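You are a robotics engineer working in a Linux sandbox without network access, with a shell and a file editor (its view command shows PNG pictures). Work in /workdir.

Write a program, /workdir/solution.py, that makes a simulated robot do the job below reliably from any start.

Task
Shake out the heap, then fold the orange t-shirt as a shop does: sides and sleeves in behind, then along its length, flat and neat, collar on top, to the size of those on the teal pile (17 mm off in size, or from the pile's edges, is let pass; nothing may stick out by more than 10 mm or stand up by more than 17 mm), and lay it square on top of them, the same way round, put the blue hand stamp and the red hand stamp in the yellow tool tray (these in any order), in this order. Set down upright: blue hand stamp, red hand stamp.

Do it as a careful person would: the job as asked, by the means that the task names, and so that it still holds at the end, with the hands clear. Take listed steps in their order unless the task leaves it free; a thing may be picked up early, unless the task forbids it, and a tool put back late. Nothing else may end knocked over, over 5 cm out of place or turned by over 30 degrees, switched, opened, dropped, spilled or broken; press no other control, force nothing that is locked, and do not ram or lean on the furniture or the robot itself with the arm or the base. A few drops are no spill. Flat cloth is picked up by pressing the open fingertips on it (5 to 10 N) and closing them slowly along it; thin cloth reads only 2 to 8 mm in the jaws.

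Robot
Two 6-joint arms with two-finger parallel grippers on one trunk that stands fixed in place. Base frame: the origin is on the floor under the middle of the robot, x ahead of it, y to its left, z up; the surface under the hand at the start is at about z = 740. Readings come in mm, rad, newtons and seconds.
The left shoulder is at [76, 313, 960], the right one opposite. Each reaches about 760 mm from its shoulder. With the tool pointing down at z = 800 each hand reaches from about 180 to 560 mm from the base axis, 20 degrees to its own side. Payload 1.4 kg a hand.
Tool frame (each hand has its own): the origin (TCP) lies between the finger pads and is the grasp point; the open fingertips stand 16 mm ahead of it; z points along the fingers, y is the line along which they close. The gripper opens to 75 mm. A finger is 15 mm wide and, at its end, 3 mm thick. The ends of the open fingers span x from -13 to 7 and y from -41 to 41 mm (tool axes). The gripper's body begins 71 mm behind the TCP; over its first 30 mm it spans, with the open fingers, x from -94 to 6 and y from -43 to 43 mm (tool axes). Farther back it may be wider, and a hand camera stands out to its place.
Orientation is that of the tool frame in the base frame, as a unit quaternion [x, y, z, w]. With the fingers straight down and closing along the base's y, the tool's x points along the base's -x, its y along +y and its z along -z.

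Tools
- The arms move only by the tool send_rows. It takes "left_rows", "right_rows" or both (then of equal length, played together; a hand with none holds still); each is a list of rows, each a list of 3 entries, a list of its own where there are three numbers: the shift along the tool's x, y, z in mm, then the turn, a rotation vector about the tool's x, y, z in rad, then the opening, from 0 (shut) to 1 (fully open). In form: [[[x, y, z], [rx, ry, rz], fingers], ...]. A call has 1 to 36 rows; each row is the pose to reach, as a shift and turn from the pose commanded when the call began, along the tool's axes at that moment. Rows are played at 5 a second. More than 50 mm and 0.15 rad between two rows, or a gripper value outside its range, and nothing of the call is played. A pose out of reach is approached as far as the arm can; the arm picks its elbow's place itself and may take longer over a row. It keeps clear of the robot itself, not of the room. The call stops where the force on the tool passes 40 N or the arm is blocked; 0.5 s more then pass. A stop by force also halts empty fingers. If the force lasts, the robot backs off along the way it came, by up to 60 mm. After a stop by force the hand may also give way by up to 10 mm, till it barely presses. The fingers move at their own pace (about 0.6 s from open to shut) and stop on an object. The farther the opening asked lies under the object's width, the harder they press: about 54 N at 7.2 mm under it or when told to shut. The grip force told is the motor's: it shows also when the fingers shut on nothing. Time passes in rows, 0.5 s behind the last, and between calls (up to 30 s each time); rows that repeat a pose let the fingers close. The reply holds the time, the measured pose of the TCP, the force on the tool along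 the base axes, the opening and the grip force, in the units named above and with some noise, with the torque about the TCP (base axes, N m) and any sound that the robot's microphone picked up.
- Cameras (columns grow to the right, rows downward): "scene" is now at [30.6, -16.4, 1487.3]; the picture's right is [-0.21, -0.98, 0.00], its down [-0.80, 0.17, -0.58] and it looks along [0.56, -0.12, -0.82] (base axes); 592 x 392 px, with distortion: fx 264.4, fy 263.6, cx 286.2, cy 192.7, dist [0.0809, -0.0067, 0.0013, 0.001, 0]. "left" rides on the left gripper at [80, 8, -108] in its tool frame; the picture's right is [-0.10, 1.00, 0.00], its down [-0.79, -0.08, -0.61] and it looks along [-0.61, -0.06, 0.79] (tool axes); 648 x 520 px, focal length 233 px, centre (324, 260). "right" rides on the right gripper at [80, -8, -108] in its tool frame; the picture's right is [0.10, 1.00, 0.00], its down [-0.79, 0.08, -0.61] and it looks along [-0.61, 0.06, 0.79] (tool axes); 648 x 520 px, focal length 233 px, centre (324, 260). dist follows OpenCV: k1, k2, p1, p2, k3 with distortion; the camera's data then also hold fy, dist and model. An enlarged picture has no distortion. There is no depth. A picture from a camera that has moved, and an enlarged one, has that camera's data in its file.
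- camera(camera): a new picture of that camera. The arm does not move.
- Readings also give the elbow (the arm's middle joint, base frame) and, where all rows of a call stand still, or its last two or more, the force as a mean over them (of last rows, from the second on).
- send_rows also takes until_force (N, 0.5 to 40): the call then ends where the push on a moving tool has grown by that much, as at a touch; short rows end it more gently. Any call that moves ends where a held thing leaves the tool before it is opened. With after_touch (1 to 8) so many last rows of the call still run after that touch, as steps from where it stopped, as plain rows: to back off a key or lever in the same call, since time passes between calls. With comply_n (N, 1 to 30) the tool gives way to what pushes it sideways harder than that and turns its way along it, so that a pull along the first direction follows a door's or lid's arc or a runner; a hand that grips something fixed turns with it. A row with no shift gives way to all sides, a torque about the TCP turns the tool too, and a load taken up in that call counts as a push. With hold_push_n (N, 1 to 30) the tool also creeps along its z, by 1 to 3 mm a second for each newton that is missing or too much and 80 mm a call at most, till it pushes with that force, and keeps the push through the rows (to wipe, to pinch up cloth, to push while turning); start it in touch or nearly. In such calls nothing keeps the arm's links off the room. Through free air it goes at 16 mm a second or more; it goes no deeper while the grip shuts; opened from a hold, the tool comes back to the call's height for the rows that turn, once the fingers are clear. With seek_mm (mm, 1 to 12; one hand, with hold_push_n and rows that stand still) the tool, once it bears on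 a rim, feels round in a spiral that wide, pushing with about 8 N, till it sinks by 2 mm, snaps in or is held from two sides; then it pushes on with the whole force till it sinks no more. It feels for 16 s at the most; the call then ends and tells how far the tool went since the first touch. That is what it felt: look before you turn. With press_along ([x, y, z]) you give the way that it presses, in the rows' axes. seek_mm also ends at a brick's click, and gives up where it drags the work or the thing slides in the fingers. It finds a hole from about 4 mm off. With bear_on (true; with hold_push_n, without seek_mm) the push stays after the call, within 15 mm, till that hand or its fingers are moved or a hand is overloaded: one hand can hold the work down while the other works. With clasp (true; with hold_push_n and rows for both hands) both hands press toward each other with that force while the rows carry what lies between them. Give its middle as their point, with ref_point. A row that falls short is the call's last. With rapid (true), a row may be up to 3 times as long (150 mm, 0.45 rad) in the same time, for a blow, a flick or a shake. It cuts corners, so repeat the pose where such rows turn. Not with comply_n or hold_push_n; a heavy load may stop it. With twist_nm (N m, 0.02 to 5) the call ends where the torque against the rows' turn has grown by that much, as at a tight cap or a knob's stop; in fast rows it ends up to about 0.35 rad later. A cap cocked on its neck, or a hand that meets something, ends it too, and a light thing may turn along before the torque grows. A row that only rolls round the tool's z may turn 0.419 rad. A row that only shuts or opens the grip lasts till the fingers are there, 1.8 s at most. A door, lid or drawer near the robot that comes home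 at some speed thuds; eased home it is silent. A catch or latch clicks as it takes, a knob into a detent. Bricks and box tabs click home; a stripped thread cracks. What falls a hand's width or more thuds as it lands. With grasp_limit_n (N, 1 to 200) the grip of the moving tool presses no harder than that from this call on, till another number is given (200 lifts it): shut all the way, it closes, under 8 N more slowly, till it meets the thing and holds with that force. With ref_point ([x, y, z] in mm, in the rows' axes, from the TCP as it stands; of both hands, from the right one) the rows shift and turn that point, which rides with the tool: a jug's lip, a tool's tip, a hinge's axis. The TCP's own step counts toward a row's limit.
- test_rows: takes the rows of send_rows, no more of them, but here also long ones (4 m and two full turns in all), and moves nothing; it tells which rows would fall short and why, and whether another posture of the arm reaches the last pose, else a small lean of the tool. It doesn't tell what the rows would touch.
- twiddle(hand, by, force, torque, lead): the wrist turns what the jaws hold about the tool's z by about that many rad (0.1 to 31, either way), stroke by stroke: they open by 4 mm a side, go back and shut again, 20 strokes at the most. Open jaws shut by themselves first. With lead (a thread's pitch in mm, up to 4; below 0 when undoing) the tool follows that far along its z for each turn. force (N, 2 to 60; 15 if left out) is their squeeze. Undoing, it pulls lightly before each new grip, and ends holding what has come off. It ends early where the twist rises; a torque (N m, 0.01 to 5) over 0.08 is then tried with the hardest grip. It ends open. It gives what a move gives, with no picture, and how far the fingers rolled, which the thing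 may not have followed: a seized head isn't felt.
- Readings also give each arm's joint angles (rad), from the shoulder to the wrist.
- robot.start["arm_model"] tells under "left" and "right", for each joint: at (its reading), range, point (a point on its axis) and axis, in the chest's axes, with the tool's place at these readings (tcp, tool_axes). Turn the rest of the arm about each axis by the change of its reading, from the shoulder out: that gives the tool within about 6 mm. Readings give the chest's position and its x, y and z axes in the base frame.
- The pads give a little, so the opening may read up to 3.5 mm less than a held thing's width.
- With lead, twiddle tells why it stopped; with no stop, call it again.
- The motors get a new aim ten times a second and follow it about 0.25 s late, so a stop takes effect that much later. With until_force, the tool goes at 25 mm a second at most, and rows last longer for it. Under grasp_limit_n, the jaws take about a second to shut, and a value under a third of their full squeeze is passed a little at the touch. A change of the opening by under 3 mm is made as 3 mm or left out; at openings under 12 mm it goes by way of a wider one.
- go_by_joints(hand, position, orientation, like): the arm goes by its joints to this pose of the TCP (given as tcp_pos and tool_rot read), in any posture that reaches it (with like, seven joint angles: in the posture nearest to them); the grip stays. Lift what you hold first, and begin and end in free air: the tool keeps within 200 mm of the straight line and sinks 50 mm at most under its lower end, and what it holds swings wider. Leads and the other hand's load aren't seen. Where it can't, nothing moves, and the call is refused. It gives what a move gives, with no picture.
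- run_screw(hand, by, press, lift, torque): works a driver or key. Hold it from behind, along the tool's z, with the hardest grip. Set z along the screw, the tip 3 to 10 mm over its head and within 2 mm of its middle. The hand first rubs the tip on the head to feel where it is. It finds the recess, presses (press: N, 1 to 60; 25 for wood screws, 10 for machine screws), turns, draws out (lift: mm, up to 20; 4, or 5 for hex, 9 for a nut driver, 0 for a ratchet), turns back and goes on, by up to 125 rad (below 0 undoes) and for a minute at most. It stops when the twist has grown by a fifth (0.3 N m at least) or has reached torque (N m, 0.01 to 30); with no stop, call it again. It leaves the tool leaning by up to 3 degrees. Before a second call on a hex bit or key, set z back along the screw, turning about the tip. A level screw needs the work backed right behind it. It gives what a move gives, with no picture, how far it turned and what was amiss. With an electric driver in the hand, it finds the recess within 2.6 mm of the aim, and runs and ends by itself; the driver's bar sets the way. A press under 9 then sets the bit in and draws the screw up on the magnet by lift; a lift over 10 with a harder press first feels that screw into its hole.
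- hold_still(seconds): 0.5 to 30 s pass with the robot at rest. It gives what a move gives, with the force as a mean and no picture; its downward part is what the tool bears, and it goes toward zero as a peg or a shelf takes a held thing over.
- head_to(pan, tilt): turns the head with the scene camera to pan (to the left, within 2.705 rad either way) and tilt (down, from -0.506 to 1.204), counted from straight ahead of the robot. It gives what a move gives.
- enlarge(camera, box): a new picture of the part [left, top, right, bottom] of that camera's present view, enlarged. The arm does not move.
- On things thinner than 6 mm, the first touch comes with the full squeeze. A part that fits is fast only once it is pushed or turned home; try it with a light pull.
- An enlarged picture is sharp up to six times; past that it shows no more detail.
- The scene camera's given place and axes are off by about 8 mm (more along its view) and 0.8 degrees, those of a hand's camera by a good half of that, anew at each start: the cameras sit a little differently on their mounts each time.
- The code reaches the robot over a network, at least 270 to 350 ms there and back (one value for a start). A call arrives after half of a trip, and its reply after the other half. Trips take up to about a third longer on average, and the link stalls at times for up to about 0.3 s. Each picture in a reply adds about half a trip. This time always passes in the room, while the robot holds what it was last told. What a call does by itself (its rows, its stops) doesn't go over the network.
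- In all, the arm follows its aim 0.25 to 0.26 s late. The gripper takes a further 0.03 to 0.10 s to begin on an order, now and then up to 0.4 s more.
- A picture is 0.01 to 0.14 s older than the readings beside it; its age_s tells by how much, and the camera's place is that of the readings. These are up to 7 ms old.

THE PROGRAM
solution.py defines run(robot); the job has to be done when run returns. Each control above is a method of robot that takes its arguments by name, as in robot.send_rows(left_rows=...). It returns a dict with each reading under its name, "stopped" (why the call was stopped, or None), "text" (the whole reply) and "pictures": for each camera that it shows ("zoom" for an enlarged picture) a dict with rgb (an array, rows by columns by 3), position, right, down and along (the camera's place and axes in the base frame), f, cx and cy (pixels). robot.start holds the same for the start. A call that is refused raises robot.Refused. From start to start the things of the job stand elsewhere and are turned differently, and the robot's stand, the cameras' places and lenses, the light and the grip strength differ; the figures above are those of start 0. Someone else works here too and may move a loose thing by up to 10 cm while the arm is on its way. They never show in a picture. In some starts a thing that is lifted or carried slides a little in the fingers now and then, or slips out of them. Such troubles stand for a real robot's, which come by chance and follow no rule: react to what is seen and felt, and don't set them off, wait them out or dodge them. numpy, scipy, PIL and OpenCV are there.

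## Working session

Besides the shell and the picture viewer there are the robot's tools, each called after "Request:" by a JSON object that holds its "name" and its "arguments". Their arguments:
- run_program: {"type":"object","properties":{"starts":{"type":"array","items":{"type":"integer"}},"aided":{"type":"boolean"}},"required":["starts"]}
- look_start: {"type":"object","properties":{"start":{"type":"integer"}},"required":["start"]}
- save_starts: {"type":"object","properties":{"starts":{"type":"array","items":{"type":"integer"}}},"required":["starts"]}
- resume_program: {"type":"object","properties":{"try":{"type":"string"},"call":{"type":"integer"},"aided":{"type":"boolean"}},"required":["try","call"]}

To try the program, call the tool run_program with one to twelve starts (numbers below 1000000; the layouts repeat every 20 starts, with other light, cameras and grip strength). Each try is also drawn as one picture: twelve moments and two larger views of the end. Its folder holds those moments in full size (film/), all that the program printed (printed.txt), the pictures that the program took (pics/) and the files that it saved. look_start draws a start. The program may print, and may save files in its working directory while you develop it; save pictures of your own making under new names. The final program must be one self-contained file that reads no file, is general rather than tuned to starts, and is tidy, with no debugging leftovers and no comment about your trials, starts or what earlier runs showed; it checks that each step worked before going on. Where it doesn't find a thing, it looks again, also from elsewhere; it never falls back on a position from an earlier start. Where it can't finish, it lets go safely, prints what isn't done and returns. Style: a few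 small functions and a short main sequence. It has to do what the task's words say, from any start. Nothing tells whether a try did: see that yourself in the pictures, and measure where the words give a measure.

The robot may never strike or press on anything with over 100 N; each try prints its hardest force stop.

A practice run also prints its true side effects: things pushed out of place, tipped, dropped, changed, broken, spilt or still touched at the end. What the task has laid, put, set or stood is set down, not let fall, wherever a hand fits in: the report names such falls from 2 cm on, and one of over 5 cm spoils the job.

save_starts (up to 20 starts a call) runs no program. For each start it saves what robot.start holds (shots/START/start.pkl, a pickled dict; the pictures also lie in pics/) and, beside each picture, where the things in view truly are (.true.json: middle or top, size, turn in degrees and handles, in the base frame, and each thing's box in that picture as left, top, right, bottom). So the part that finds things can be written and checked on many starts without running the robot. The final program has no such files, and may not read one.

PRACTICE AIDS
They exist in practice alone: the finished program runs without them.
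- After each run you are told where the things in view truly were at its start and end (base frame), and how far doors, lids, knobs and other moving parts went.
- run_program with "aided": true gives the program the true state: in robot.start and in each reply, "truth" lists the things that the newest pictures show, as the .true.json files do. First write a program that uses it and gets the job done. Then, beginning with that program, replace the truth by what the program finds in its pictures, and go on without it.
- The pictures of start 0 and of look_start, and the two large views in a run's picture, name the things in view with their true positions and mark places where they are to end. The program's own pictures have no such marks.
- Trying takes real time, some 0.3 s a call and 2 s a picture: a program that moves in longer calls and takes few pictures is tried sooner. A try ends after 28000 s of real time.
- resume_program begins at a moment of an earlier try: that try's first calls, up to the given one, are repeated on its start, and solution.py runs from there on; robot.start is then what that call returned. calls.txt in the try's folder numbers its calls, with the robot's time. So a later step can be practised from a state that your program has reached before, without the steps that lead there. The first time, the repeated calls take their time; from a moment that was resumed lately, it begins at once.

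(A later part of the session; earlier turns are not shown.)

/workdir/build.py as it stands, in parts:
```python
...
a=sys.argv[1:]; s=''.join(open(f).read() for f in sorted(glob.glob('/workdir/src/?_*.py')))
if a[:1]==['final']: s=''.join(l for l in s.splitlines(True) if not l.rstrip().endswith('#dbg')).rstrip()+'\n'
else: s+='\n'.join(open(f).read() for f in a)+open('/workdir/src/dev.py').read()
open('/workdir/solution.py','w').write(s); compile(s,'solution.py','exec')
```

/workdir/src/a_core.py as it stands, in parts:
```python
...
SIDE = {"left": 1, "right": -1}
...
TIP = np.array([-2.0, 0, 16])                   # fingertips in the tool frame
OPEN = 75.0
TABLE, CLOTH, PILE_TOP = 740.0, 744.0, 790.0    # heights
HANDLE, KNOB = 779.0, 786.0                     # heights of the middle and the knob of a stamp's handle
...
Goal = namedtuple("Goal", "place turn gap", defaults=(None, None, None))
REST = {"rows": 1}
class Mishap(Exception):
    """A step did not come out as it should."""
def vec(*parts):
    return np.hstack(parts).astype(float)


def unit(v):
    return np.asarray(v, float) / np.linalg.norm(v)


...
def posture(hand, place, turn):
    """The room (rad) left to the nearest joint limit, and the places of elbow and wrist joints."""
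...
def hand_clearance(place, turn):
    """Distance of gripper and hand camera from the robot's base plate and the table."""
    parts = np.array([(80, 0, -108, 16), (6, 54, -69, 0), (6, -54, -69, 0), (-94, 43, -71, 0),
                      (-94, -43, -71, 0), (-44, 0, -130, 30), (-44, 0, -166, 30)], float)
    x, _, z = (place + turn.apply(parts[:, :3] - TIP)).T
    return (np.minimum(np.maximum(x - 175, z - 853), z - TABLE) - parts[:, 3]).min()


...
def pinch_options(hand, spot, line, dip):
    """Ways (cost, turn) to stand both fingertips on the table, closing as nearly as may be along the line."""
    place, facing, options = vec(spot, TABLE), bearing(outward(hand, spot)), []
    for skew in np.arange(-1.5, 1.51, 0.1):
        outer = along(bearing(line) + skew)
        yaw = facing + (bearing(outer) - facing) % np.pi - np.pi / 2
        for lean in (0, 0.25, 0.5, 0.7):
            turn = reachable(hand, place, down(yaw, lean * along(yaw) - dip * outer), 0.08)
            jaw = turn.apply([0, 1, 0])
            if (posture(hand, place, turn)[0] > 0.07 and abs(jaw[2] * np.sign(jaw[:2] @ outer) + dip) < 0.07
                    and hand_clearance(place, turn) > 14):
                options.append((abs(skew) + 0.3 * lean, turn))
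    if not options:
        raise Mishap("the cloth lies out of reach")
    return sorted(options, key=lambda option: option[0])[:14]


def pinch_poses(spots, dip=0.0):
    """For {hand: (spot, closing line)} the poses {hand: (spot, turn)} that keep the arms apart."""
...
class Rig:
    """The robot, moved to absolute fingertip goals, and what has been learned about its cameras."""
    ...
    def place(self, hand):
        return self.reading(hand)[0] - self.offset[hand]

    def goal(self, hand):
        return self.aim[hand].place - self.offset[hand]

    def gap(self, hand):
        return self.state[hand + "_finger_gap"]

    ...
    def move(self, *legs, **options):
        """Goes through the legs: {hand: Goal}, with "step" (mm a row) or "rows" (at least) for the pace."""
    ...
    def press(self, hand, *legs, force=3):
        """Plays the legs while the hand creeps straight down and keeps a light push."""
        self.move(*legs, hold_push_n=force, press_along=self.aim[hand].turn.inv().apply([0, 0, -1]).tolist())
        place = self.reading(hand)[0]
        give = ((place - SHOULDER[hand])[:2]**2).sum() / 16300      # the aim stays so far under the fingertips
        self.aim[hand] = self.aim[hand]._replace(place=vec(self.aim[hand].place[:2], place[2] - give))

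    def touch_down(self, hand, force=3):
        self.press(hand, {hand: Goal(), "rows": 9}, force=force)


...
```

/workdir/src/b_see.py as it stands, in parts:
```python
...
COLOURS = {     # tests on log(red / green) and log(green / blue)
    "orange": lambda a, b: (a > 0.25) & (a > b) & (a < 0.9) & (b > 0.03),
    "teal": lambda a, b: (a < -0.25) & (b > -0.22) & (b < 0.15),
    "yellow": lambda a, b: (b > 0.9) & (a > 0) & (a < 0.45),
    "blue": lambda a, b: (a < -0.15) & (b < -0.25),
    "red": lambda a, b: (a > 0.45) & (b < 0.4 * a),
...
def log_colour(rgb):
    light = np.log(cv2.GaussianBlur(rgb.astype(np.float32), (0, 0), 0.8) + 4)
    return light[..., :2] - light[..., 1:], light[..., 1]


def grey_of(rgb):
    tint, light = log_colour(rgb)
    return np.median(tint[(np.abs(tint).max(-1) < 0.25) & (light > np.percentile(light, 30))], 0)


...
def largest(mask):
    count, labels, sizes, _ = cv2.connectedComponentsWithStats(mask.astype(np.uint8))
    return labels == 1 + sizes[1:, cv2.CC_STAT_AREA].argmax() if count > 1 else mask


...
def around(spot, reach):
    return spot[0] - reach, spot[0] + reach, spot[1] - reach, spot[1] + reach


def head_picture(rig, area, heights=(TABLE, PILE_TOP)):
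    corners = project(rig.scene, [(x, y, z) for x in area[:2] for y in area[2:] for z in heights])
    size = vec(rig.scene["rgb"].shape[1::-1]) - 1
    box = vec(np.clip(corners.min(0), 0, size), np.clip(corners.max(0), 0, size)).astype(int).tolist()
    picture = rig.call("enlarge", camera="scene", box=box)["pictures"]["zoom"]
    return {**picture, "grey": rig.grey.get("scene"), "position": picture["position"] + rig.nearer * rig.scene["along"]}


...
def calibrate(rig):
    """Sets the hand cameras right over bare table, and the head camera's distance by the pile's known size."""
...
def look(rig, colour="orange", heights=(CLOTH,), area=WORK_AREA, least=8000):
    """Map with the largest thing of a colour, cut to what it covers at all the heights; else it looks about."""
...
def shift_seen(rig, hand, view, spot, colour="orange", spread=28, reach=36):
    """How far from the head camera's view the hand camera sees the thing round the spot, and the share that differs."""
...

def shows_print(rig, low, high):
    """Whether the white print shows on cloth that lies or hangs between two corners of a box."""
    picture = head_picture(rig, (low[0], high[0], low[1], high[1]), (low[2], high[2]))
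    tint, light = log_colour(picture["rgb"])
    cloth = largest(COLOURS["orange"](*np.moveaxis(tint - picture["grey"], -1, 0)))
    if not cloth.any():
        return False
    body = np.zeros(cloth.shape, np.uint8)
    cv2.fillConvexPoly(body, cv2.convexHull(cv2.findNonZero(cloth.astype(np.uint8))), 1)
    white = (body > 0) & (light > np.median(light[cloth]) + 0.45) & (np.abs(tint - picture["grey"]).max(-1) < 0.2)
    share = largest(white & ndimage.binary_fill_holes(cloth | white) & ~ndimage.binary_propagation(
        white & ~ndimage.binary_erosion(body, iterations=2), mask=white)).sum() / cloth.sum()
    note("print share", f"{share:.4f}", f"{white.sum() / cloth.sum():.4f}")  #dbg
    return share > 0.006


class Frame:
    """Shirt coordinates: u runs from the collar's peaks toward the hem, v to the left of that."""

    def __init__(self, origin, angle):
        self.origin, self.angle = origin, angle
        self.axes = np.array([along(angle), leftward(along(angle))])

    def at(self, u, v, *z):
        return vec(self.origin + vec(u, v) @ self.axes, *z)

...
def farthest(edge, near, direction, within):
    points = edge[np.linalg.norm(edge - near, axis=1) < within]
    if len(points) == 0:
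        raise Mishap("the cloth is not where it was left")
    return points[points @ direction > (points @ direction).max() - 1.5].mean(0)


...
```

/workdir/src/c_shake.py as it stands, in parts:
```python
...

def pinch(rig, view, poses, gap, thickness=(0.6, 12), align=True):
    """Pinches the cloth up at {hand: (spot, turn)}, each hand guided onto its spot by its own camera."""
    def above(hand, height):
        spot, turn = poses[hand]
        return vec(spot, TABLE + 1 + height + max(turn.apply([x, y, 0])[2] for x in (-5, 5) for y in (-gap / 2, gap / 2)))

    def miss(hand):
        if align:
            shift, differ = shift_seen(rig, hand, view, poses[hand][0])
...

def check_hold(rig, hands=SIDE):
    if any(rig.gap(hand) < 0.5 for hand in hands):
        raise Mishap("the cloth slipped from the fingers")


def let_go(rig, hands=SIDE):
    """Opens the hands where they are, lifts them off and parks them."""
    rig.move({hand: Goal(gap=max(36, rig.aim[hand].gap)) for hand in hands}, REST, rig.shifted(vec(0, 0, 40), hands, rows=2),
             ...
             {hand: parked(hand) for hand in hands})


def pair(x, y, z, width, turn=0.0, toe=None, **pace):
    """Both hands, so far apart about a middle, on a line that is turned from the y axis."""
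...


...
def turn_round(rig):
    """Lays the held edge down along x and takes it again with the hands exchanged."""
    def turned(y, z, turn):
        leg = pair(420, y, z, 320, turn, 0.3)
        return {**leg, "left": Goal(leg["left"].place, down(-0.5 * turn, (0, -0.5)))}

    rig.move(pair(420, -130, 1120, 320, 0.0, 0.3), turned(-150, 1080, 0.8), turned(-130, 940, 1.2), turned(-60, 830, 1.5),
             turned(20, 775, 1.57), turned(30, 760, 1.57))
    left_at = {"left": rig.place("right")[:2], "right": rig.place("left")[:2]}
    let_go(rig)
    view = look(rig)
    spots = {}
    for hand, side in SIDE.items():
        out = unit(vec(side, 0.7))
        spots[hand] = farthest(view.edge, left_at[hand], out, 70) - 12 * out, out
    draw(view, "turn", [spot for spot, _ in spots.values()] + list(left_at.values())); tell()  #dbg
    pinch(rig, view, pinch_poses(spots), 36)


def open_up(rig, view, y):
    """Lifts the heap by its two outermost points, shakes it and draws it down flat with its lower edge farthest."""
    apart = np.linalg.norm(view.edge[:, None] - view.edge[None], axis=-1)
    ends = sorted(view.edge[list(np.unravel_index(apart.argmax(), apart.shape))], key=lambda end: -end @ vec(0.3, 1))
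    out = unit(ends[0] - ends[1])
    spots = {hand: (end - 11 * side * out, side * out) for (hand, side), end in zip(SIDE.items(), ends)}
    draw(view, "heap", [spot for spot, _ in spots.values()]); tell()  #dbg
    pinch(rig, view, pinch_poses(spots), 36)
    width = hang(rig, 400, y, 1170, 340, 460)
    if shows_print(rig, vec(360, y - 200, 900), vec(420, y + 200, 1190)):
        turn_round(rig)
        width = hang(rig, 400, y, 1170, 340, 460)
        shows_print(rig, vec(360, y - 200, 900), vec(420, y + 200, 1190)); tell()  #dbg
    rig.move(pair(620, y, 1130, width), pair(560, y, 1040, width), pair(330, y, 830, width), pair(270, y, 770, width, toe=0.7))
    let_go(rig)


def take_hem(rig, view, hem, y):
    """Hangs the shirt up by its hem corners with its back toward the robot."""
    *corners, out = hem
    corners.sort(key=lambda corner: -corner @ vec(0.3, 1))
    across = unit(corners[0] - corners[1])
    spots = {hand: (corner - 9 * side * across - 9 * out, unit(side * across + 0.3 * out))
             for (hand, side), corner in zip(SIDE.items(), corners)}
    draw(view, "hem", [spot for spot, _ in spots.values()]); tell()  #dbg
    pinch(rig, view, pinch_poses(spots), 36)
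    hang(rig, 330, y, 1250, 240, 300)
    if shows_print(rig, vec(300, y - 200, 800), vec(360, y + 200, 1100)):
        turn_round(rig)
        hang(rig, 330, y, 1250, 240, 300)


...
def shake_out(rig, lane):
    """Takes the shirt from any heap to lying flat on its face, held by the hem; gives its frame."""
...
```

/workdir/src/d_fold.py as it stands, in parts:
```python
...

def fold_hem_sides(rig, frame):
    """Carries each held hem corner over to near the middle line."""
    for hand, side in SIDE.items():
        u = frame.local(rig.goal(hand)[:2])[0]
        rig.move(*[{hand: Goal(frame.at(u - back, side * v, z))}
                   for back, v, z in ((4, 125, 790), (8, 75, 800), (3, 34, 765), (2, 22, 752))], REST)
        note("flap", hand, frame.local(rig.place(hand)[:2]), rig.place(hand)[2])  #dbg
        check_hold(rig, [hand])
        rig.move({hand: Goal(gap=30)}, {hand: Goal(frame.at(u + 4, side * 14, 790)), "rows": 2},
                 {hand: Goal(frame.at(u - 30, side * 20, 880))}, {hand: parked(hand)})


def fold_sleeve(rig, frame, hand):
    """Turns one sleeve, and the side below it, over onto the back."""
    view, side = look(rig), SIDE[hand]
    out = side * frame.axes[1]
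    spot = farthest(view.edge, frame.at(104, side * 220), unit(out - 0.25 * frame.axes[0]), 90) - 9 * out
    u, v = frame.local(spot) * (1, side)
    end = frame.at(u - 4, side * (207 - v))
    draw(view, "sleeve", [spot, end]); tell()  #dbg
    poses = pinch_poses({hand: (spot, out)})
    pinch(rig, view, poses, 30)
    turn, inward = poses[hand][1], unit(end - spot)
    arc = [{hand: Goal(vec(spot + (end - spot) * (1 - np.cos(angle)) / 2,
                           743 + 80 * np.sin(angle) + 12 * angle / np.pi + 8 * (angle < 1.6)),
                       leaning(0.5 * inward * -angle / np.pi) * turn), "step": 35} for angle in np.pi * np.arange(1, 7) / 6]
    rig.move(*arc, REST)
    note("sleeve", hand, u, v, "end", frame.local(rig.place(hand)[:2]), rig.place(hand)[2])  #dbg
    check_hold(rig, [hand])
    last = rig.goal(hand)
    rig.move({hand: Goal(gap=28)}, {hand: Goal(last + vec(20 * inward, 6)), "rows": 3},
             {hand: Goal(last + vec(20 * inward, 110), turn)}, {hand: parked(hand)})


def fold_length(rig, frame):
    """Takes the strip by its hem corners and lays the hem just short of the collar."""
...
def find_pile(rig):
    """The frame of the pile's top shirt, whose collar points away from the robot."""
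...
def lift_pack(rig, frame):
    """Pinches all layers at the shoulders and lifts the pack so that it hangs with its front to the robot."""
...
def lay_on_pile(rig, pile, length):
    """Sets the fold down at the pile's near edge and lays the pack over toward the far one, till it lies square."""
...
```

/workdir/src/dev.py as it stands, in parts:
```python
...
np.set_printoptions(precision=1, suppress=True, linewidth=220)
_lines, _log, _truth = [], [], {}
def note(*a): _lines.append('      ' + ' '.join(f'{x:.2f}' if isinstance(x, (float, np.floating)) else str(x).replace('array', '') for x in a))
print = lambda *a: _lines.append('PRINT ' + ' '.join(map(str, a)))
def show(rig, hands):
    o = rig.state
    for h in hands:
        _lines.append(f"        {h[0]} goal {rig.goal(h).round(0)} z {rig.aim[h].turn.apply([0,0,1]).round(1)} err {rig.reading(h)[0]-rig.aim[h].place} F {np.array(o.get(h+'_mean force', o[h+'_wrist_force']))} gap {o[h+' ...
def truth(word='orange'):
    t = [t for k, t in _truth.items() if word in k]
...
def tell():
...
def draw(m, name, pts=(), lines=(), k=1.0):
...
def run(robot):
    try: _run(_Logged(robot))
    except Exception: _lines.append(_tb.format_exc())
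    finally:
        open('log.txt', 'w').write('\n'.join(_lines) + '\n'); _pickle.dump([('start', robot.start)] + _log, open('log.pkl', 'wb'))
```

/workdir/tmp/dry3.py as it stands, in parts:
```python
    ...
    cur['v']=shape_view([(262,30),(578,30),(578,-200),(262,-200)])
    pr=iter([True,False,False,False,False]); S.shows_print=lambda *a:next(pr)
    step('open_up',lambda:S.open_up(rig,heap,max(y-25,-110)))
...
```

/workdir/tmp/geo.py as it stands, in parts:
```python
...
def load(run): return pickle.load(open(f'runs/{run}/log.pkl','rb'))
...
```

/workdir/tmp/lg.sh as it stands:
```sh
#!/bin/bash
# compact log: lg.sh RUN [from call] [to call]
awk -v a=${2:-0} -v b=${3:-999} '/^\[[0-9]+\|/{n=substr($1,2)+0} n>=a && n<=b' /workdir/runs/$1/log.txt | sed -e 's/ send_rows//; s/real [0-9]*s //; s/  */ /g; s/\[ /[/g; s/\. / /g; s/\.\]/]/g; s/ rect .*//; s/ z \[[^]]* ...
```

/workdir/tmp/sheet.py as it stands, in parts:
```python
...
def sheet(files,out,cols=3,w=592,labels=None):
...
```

View /workdir/tmp/s1.png

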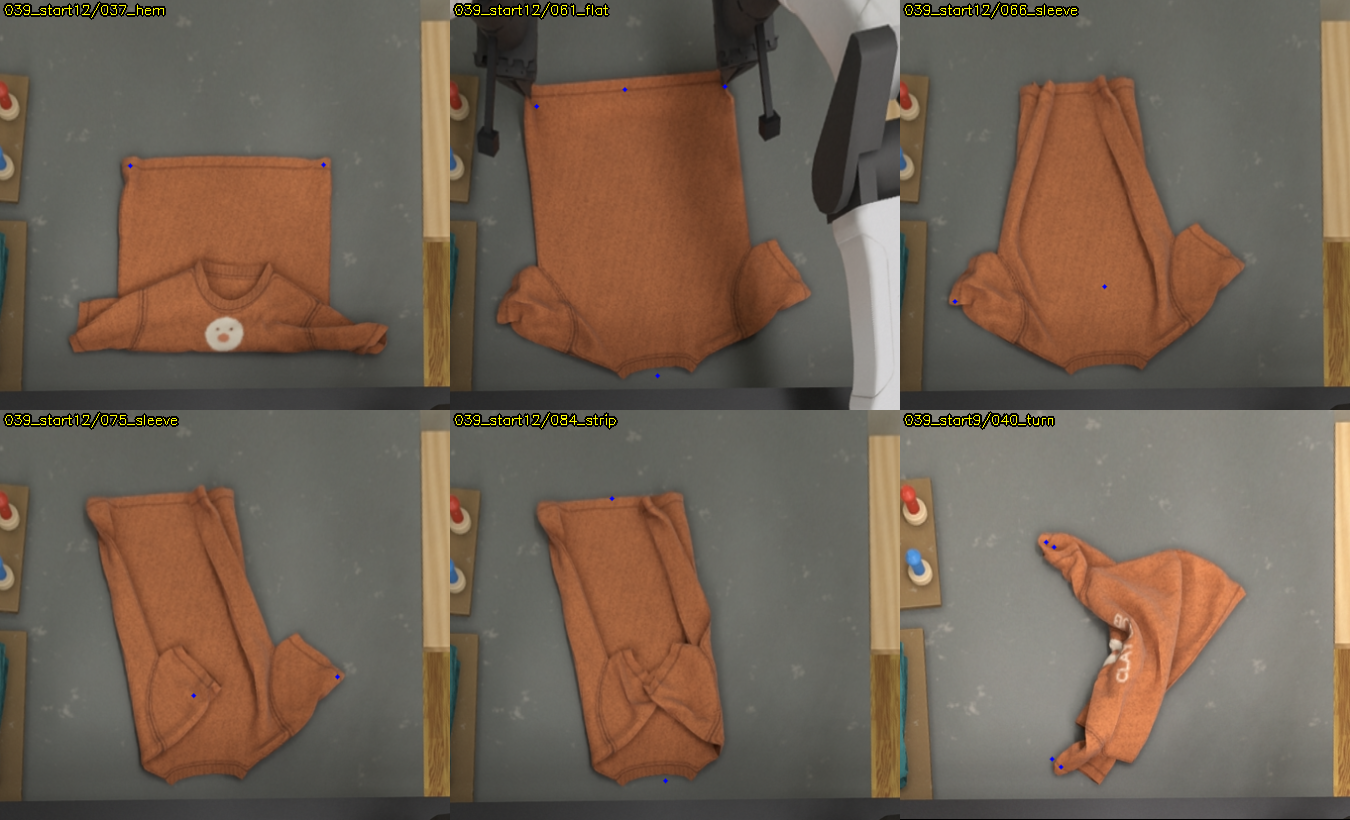

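View /workdir/tmp/s.png

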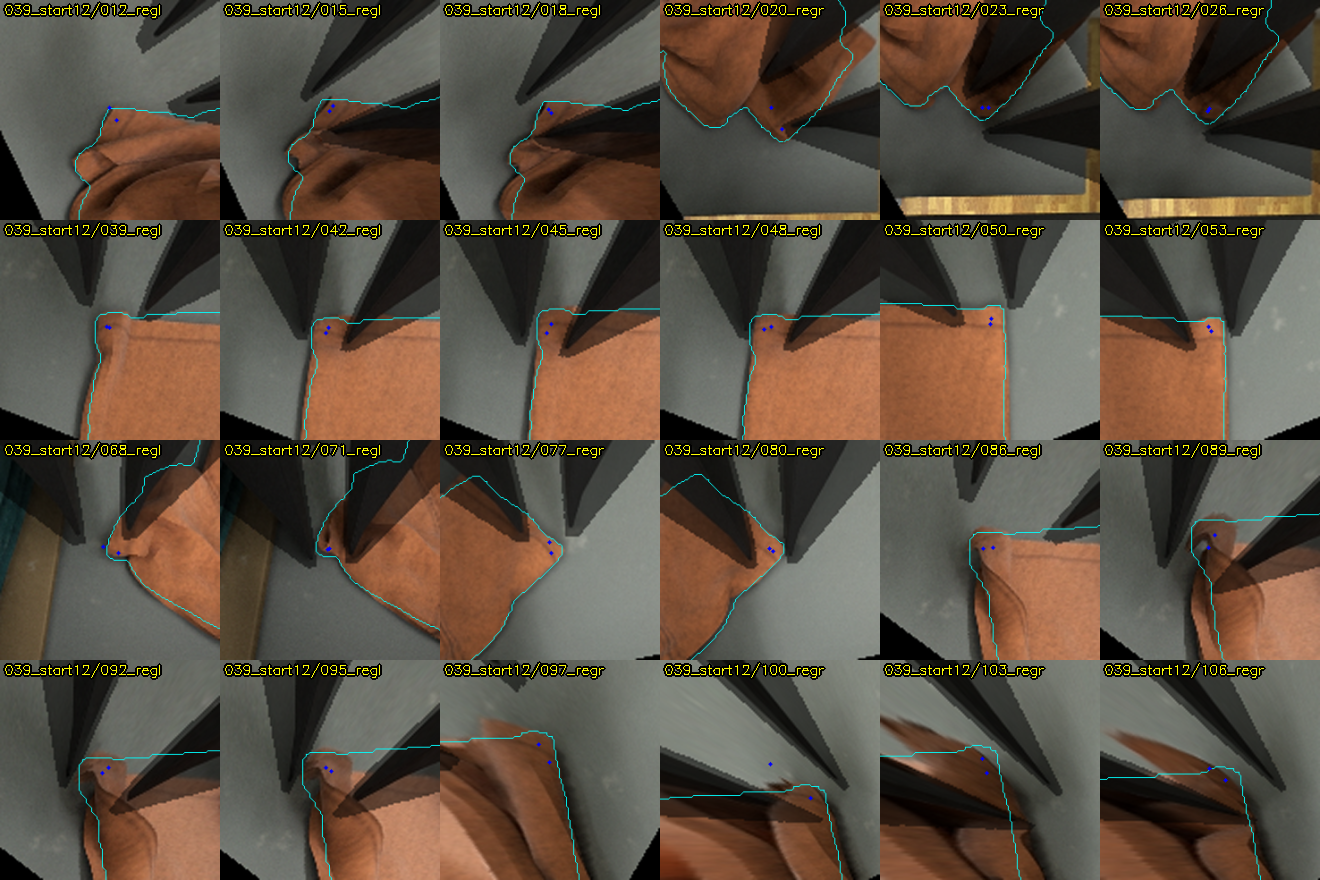

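```bash
cd /workdir && tmp/lg.sh 039_start9 30 60 330; ls runs/039_start9/pics | tr '\n' ' '; python3 - <<'EOF'
import pickle,cv2,sys
sys.path.insert(0,'tmp'); from sheet import sheet
ims=[]
for r,idx in (('039_start9',None),('039_start12',None)):
    L=pickle.load(open(f'runs/{r}/log.pkl','rb'))
    for i,(n,o) in enumerate(L):
        if n=='enlarge' and 30<i<60 and L[i-1][0]=='send_rows' and L[i-1][1]['left_tcp_pos'][2]>1100: ims.append(o['pictures']['zoom']['rgb'][...,::-1].copy())
sheet(ims,'tmp/s.png',3,450)
EOF
```

```text
[30|16] push t=45.8  | r goal [243 -309 739] err [4.8 1 1.6] F [-0.2 -0.6 5.5] gap 2.2
[31|17] t=50.2  | l goal [400 90 1170] err [3.4 -1.2 -4.9] F [-1.3 0.1 -3.2] gap 2.2 | r goal [400 -250 1170] err [1 2.9 -6.8] F [0.4 0.2 0.2] gap 2.2
[32|18] t=51.4  | l goal [400 105 1170] err [0.3 0.3 -0.7] F [1.4 -1.4 1 ] gap 2.2 | r goal [400 -265 1170] err [-0.1 2.7 -4.8] F [0.6 -0.1 -0.3] gap 2.2
[33|19] t=52.6  | l goal [400 120 1170] err [2.9 -2.5 1 ] F [1.2 -1.4 2 ] gap 2.2 | r goal [400 -280 1170] err [0.7 2.6 -5.8] F [1.3 0.7 2.4] gap 2.2
[34|20] t=53.9  | l goal [400 135 1170] err [2.4 -1.7 -0.5] F [1.6 -0.9 1.2] gap 2.2 | r goal [400 -295 1170] err [1.6 3.5 -5.4] F [1.4 0.5 0.5] gap 2.2
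[35|21] t=55.1  | l goal [400 150 1170] err [-0.6 -1 -0.5] F [0.1 -0.7 -0.2] gap 2.2 | r goal [400 -310 1170] err [1.4 3.9 -5.5] F [0.3 1.5 1.7] gap 2.2
[36|22] t=58.0  | l goal [400 150 1170] err [-1.5 -0.6 5.2] F [-1 0.3 -1.8] gap 2.2 | r goal [400 -310 1170] err [-4.7 1.6 -3.4] F [-1.6 0.7 -2.9] gap 2.2 | print share 0.0180 0.0664
[38|23] t=63.1  | l goal [260 30 760] err [1.3 0.3 6.2] F [0.3 -0.3 0.7] gap 2.2 | r goal [580 30 760] err [2.1 -2.9 8.5] F [-4.2 -3.3 0.6] gap 2.2
[39|24] t=68.8  | l goal [250 520 965] err [-0.1 -3.4 2.5] F [-1.4 -1.9 -0.2] gap 75.0 | r goal [305 -400 965] err [2.3 -2 -2.5] F [0 -0.2 0.1] gap 75.0 | truth [[257,-75,742],[490,-255,742],[583,28,742],[239,14,747]] neck [408.0,-123.0,750.0] open 0.38 top 804.00
[41|25] t=73.7  | l goal [590 40 770] err [4.3 2.7 13.4] F [-0.6 0 -0.2] gap 36.0 | r goal [249 17 767] err [2.1 0.7 4.3] F [-0.6 -0.1 0.7] gap 36.0 | register left [-1.5 18 ] differ 0.068 offset [-13.5 -25.5 14 ] hand off spot [5.8 -15.3]
[43|26] t=75.4  | l goal [587 37 752] err [-1.5 0 3.7] F [-1.6 -0.7 0.5] gap 36.0
[44|27] push t=78.0  | l goal [587 37 752] err [4.2 -1.9 -9.3] F [-1.1 0.2 1.6] gap 36.0 | register left [12 13.5] differ 0.143 offset [-15 -7.5 12.7] hand off spot [-11.6 -17.8]
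[46|28] t=79.9  | l goal [587 41 752] err [-4.4 2.1 3.4] F [-3.1 1.1 1.5] gap 36.0
[47|29] push t=82.6  | l goal [587 41 752] err [0.8 0.1 -8.7] F [-2.7 0.8 1.5] gap 36.0 | register left [-34.5 0 ] differ 0.074 offset [-3 6 12] hand off spot [31.5 1.9]
[49|30] t=84.5  | l goal [590 39 752] err [-0.8 3.1 1.6] F [2.3 -1.1 -0.4] gap 36.0
[50|31] push t=87.1  | l goal [590 39 752] err [3.8 0.4 -7.8] F [0.1 0.4 1.2] gap 36.0 | register left [36 7.5] differ 0.138 offset [-37.5 6 12.3] hand off spot [-32.9 -7.3]
[52|32] push t=89.4  | l goal [554 32 725] err [4 0.4 17.5] F [-0.4 0.4 2.4] gap 0.0 |Traceback (most recent call last): | File "solution.py",line 948,in run | try: _run(_Logged(robot)) | ~~~~^^^^^^^^^^^^^^^^ | File "solution.py",line 897,in run | frame = shake_out(rig,lane) | File "solution.py",line 679,in shake_out | open_up(r
000_left.json 000_left.png 000_right.json 000_right.png 000_scene.json 000_scene.png 002_left.json 002_left.png 003_right.json 003_right.png 007_scene.json 007_scene.png 008_zoom.json 008_zoom.png 009_zoom.json 009_zoom.png 010_zoom.json 010_zoom.png 011_zoom.json 011_zoom.png 014_left.json 014_left.png 017_left.json 017_left.png 021_left.json 021_left.png 025_left.json 025_left.png 028_right.json 028_right.png 031_right.json 031_right.png 035_right.json 035_right.png 046_zoom.json 046_zoom.png 051_zoom.json 051_zoom.png 053_left.json 053_left.png 057_left.json 057_left.png 061_left.json 061_left.png 065_left.json 065_left.png 
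```

View /workdir/tmp/s.png

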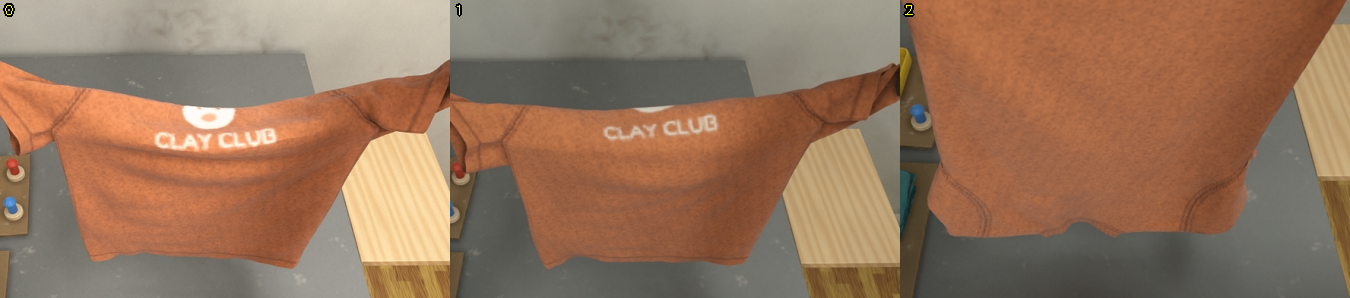

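```bash
cd /workdir && python3 - <<'EOF'
import re
def sub(f,a,b):
    s=open(f).read(); assert a in s,(f,a[:60]); open(f,'w').write(s.replace(a,b))
def between(f,a,b,new):
    s=open(f).read(); i=s.index(a); j=s.index(b,i); open(f,'w').write(s[:i]+new+s[j:])
sub('src/a_core.py','for lean in (0, 0.25, 0.5, 0.7):','for lean in (0, 0.25, -0.25, 0.5, -0.5, 0.7):')
sub('src/a_core.py','''            jaw = turn.apply([0, 1, 0])
            if (posture(hand, place, turn)[0] > 0.07 and abs(jaw[2] * np.sign(jaw[:2] @ outer) + dip) < 0.07
                    and hand_clearance(place, turn) > 14):
                options.append((abs(skew) + 0.3 * lean, turn))''','''            jaw, clear = turn.apply([0, 1, 0]), hand_clearance(place, turn)
            if posture(hand, place, turn)[0] > 0.07 and abs(jaw[2] * np.sign(jaw[:2] @ outer) + dip) < 0.07 and clear > 5:
                options.append((abs(skew) + 0.3 * abs(lean) + 0.02 * max(0, 30 - clear), turn))''')
between('src/b_see.py','def shows_print','class Frame','''def shows_front(rig, x, y, top):
    """Whether the line of white lettering shows on the shirt that hangs at (x, y) from the height top."""
    picture = head_picture(rig, (x - 30, x + 30, y - 200, y + 200), (top - 440, top))
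    tint, light = log_colour(picture["rgb"])
    redness = (tint - picture["grey"])[..., 0]
    cloth = largest(COLOURS["orange"](redness, (tint - picture["grey"])[..., 1]))
    if not cloth.any():
        return False
    white = (ndimage.binary_erosion(ndimage.binary_fill_holes(cloth), iterations=3)
             & (redness < 0.6 * np.median(redness[cloth])) & (light > np.median(light[cloth]) + 0.2))
    wide = white.any(0).sum() / np.percentile(cloth.sum(1), 75)
    note("lettering", f"{wide:.3f}"); cv2.imwrite(f"{len(_log):03d}_front.png", np.where(white[..., None], (255, 0, 0), picture["rgb"][..., ::-1]).astype(np.uint8))  #dbg
    return wide > 0.25


''')
between('src/c_shake.py','def pinch(','def check_hold','''def pinch(rig, view, poses, gap, thickness=(0.6, 12)):
    """Pinches the cloth up at {hand: (spot, turn)}; a hand whose camera looks down steeply is guided by it."""
    def above(hand, height):
        spot, turn = poses[hand]
        return vec(spot, TABLE + 1 + height + max(turn.apply([x, y, 0])[2] for x in (-5, 5) for y in (-gap / 2, gap / 2)))

    def miss(hand, trust):
        if poses[hand][1].apply(unit(CAMERA - TIP))[2] > 0.55:
            shift, differ = shift_seen(rig, hand, view, poses[hand][0])
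            if differ > 0.25:
                raise Mishap("the cloth is not where it was seen")
            rig.offset[hand][:2] += trust * shift
        return vec(poses[hand][0] - rig.place(hand)[:2], 0)

    rig.move({hand: Goal(above(hand, 110), poses[hand][1], gap) for hand in poses},
             {hand: Goal(above(hand, 26)) for hand in poses}, REST)
    for hand in poses:
        error, legs = miss(hand, 1), []
        for _ in range(3):
            ready = vec((rig.place(hand) + error + 0.9 * (rig.goal(hand) - rig.place(hand)))[:2], above(hand, 8)[2])
            rig.move(*legs, {hand: Goal(ready + [0, 0, 14])}, {hand: Goal(ready)})
            rig.touch_down(hand)
            error = miss(hand, 0.6)
            if np.linalg.norm(error) < 6:
                break
            legs = [{hand: Goal(vec(rig.goal(hand)[:2], ready[2] + 14))}]
        rig.press(hand, *[{hand: Goal(gap=opening)} for opening in (*np.arange(gap - 9, 13, -9), 0)], {"rows": 2})
        note("pinched", hand, "miss", error, "z", rig.place(hand)[2], "gap", rig.gap(hand))  #dbg
        if not thickness[0] < rig.gap(hand) < thickness[1]:
            raise Mishap(f"the {hand} hand did not get hold of the cloth")


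''')
sub('src/a_core.py','OPEN = 75.0\n','CAMERA = np.array([80.0, 0, -108])              # hand camera in the tool frame\nOPEN = 75.0\n')
sub('src/a_core.py','[(80, 0, -108, 16),','[(*CAMERA, 16),')
sub('src/c_shake.py','leg = pair(420, y, z, 320, turn, 0.3)','leg = pair(405, y, z, 290, turn, 0.3)')
sub('src/c_shake.py','''rig.move(pair(420, -130, 1120, 320, 0.0, 0.3), turned(-150, 1080, 0.8), turned(-130, 940, 1.2), turned(-60, 830, 1.5),
             turned(20, 775, 1.57), turned(30, 760, 1.57))''','''rig.move(pair(420, -130, 1120, 290, 0.0, 0.3), turned(-150, 1080, 0.8), turned(-130, 940, 1.2), turned(-50, 830, 1.5),
             turned(35, 775, 1.57), turned(45, 760, 1.57))''')
sub('src/c_shake.py','''    if shows_print(rig, vec(360, y - 200, 900), vec(420, y + 200, 1190)):''','''    if not shows_front(rig, 400, y, 1170):''')
sub('src/c_shake.py','''shows_print(rig, vec(360, y - 200, 900), vec(420, y + 200, 1190)); tell()''','''shows_front(rig, 400, y, 1170); tell()''')
sub('src/c_shake.py','''shows_print(rig, vec(300, y - 200, 800), vec(360, y + 200, 1100))''','''shows_front(rig, 330, y, 1250)''')
sub('src/d_fold.py','''    end = frame.at(u - 4, side * (207 - v))
''','''    end = frame.at(106, -side * 26)
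''')
sub('src/d_fold.py','def fold_hem_sides(rig, frame):','def fold_hem_sides(rig, frame, end=22):')
sub('src/d_fold.py','((4, 125, 790), (8, 75, 800), (3, 34, 765), (2, 22, 752))','((4, 125, 790), (8, 75, 800), (3, end + 12, 765), (2, end, 752))')
sub('src/d_fold.py','side * 14, 790))','side * (end - 8), 790))')
sub('src/d_fold.py','def fold_sleeve(','''def take_hem_corners(rig, frame):
    view = look(rig)
    spots = {}
    for hand, side in SIDE.items():
        out = side * frame.axes[1]
        corner = farthest(view.edge, frame.at(430, side * 150), unit(out + frame.axes[0]), 70)
        spots[hand] = corner - 10 * out - 11 * frame.axes[0], out
    draw(view, "corners", [spot for spot, _ in spots.values()]); tell()  #dbg
    pinch(rig, view, pinch_poses(spots), 36)


def fold_sleeve(''')
# dev: rig state for resuming, layout number
sub('src/dev.py','''    o = rig.state
''','''    o = rig.state
    _rigs[rig.robot.n] = _pickle.dumps(({k: {h: tuple(g) for h, g in v.items()} if k == 'aim' else v for k, v in vars(rig).items() if k not in ('robot', 'state', 'scene')}, _keep))
    if hasattr(rig, 'scene'): _rigs['scene'] = rig.scene
''')
sub('src/dev.py','_lines, _log, _truth = [], [], {}','''_lines, _log, _truth, _rigs, _keep = [], [], {}, {}, {}
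def layout():
    c = truth('teal')['centre'][:2]; P = [(311,330),(318,314),(322,345),(325,346),(316,239),(337,397),(323,333),(321,343),(321,344),(313,332),(330,329),(311,311),(323,328),(322,321),(326,373),(328,289),(319,312),(334,369),(324,314),(319,343)]
    return int(np.argmin(np.linalg.norm(np.array(P) - c, axis=1)))
def keep(**frames): _keep.update({k: (f.origin, f.angle) if isinstance(f, Frame) else f for k, f in frames.items()})
def resumed(robot, folder, n):
    saved = _pickle.load(open(f'/workdir/runs/{folder}/rig.pkl', 'rb')); rig = Rig(robot); state, kept = _pickle.loads(saved[n]); robot.n = n
    vars(rig).update(state); rig.aim = {h: Goal(*g) for h, g in rig.aim.items()}; rig.scene = saved['scene']; _keep.update(kept)
    return rig, {k: Frame(*v) if isinstance(v, tuple) else v for k, v in kept.items()}
def zoom(rig, name, spot, reach=90, z=750):
    cv2.imwrite(f'{len(_log):03d}_{name}.png', head_picture(rig, around(spot, reach), (z, z + 20))['rgb'][..., ::-1])''')
sub('src/dev.py',"_pickle.dump([('start'","_pickle.dump(_rigs, open('rig.pkl', 'wb')); _pickle.dump([('start'")
EOF
cat > exp/e3.py <<'EOF'
def experiment(robot):
    rig = Rig(robot)
    calibrate(rig)
    pile = find_pile(rig)
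    variant = {0: 'a', 1: 'b', 2: 'c', 4: 'a', 13: 'b', 9: 'b', 12: 'a', 18: 'c'}.get(layout(), 'b'); note('VARIANT', variant, layout())
    y = np.clip(pile.at(115, 0)[1] - 370, -130, -55)
    lane = Frame(vec(230, y), np.arctan2(-15 - y, 420) if y > -100 else 0.15); keep(lane=lane, pile=pile)
    frame = shake_out(rig, lane); keep(frame=frame)
    if variant == 'c':
        fold_hem_sides(rig, frame, 8); zoom(rig, 'hemzoom', frame.at(380, 0), 130)
    else:
        let_go(rig)
    for hand in SIDE:
        fold_sleeve(rig, frame, hand)
    if variant != 'c':
        take_hem_corners(rig, frame)
        fold_hem_sides(rig, frame, 22 if variant == 'a' else 8)
    zoom(rig, 'hemzoom', frame.at(380, 0), 130)
    frame = fold_length(rig, frame); keep(frame=frame)
    zoom(rig, 'packzoom', frame.at(115, 0), 150)
    pile = find_pile(rig); keep(pile=pile)
    lay_on_pile(rig, pile, lift_pack(rig, frame))
    zoom(rig, 'finalzoom', pile.at(115, 0), 150, 790)
EOF
python3 build.py exp/e3.py && sed -i 's/S.shows_print=lambda \*a:next(pr)/S.shows_front=lambda *a:next(pr)/; s/pr=iter(\[True,False/pr=iter([False,True/; s/^cur={}$/cur={}; S.show=lambda *a:None/' tmp/dry3.py && python3 tmp/dry3.py 2>&1 | grep -v '\^' | cut -c1-160 | head -30; python3 - <<'EOF'
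import sys; sys.path.insert(0,'/workdir')
import solution as S, numpy as np, pickle, os
os.chdir('/tmp/dry')
for spot in ((222,-317),(245,-300)):
    t=S.pinch_poses({'right':(S.vec(spot),S.vec(-.86,-.5)),'left':(S.vec(410,-200),S.vec(.86,.5))})
    print({h:(t[h][1].apply([0,1,0]).round(2),t[h][1].apply([0,0,1]).round(2),round(S.hand_clearance(S.vec(t[h][0],740),t[h][1]))) for h in t})
for r in ('039_start9','039_start12'):
    L=pickle.load(open(f'/workdir/runs/{r}/log.pkl','rb')); grey=S.grey_of(L[7][1]['pictures']['zoom']['rgb'])
    for i,(n,o) in enumerate(L):
        if n=='enlarge' and 30<i<60 and L[i-1][0]=='send_rows' and L[i-1][1]['left_tcp_pos'][2]>1100:
            S.head_picture=lambda *a:{**o['pictures']['zoom'],'grey':grey}; print(r,i,S.shows_front(None,0,0,0),S._lines[-1])
EOF
```

```text
=== start 0
=== start 4
=== start 5
call 79 2 rows; worst (np.float64(0.05), -7, 'right', 18, array([378., 330., 802.]))
call 80 5 rows; worst (np.float64(0.03), -25, 'right', 3, array([412., 330., 802.]))
{'left': (array([0.9, 0.5, 0. ]), array([ 0.3, -0.4, -0.9]), 48), 'right': (array([0.8, 0.6, 0. ]), array([-0.3,  0.4, -0.9]), 23)}
{'left': (array([0.9, 0.5, 0. ]), array([ 0.3, -0.4, -0.9]), 48), 'right': (array([0.9, 0.5, 0. ]), array([-0.1,  0.2, -1. ]), 29)}
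039_start9 37 True       lettering 0.415
039_start12 34 True       lettering 0.390
039_start12 59 False       lettering 0.000
```

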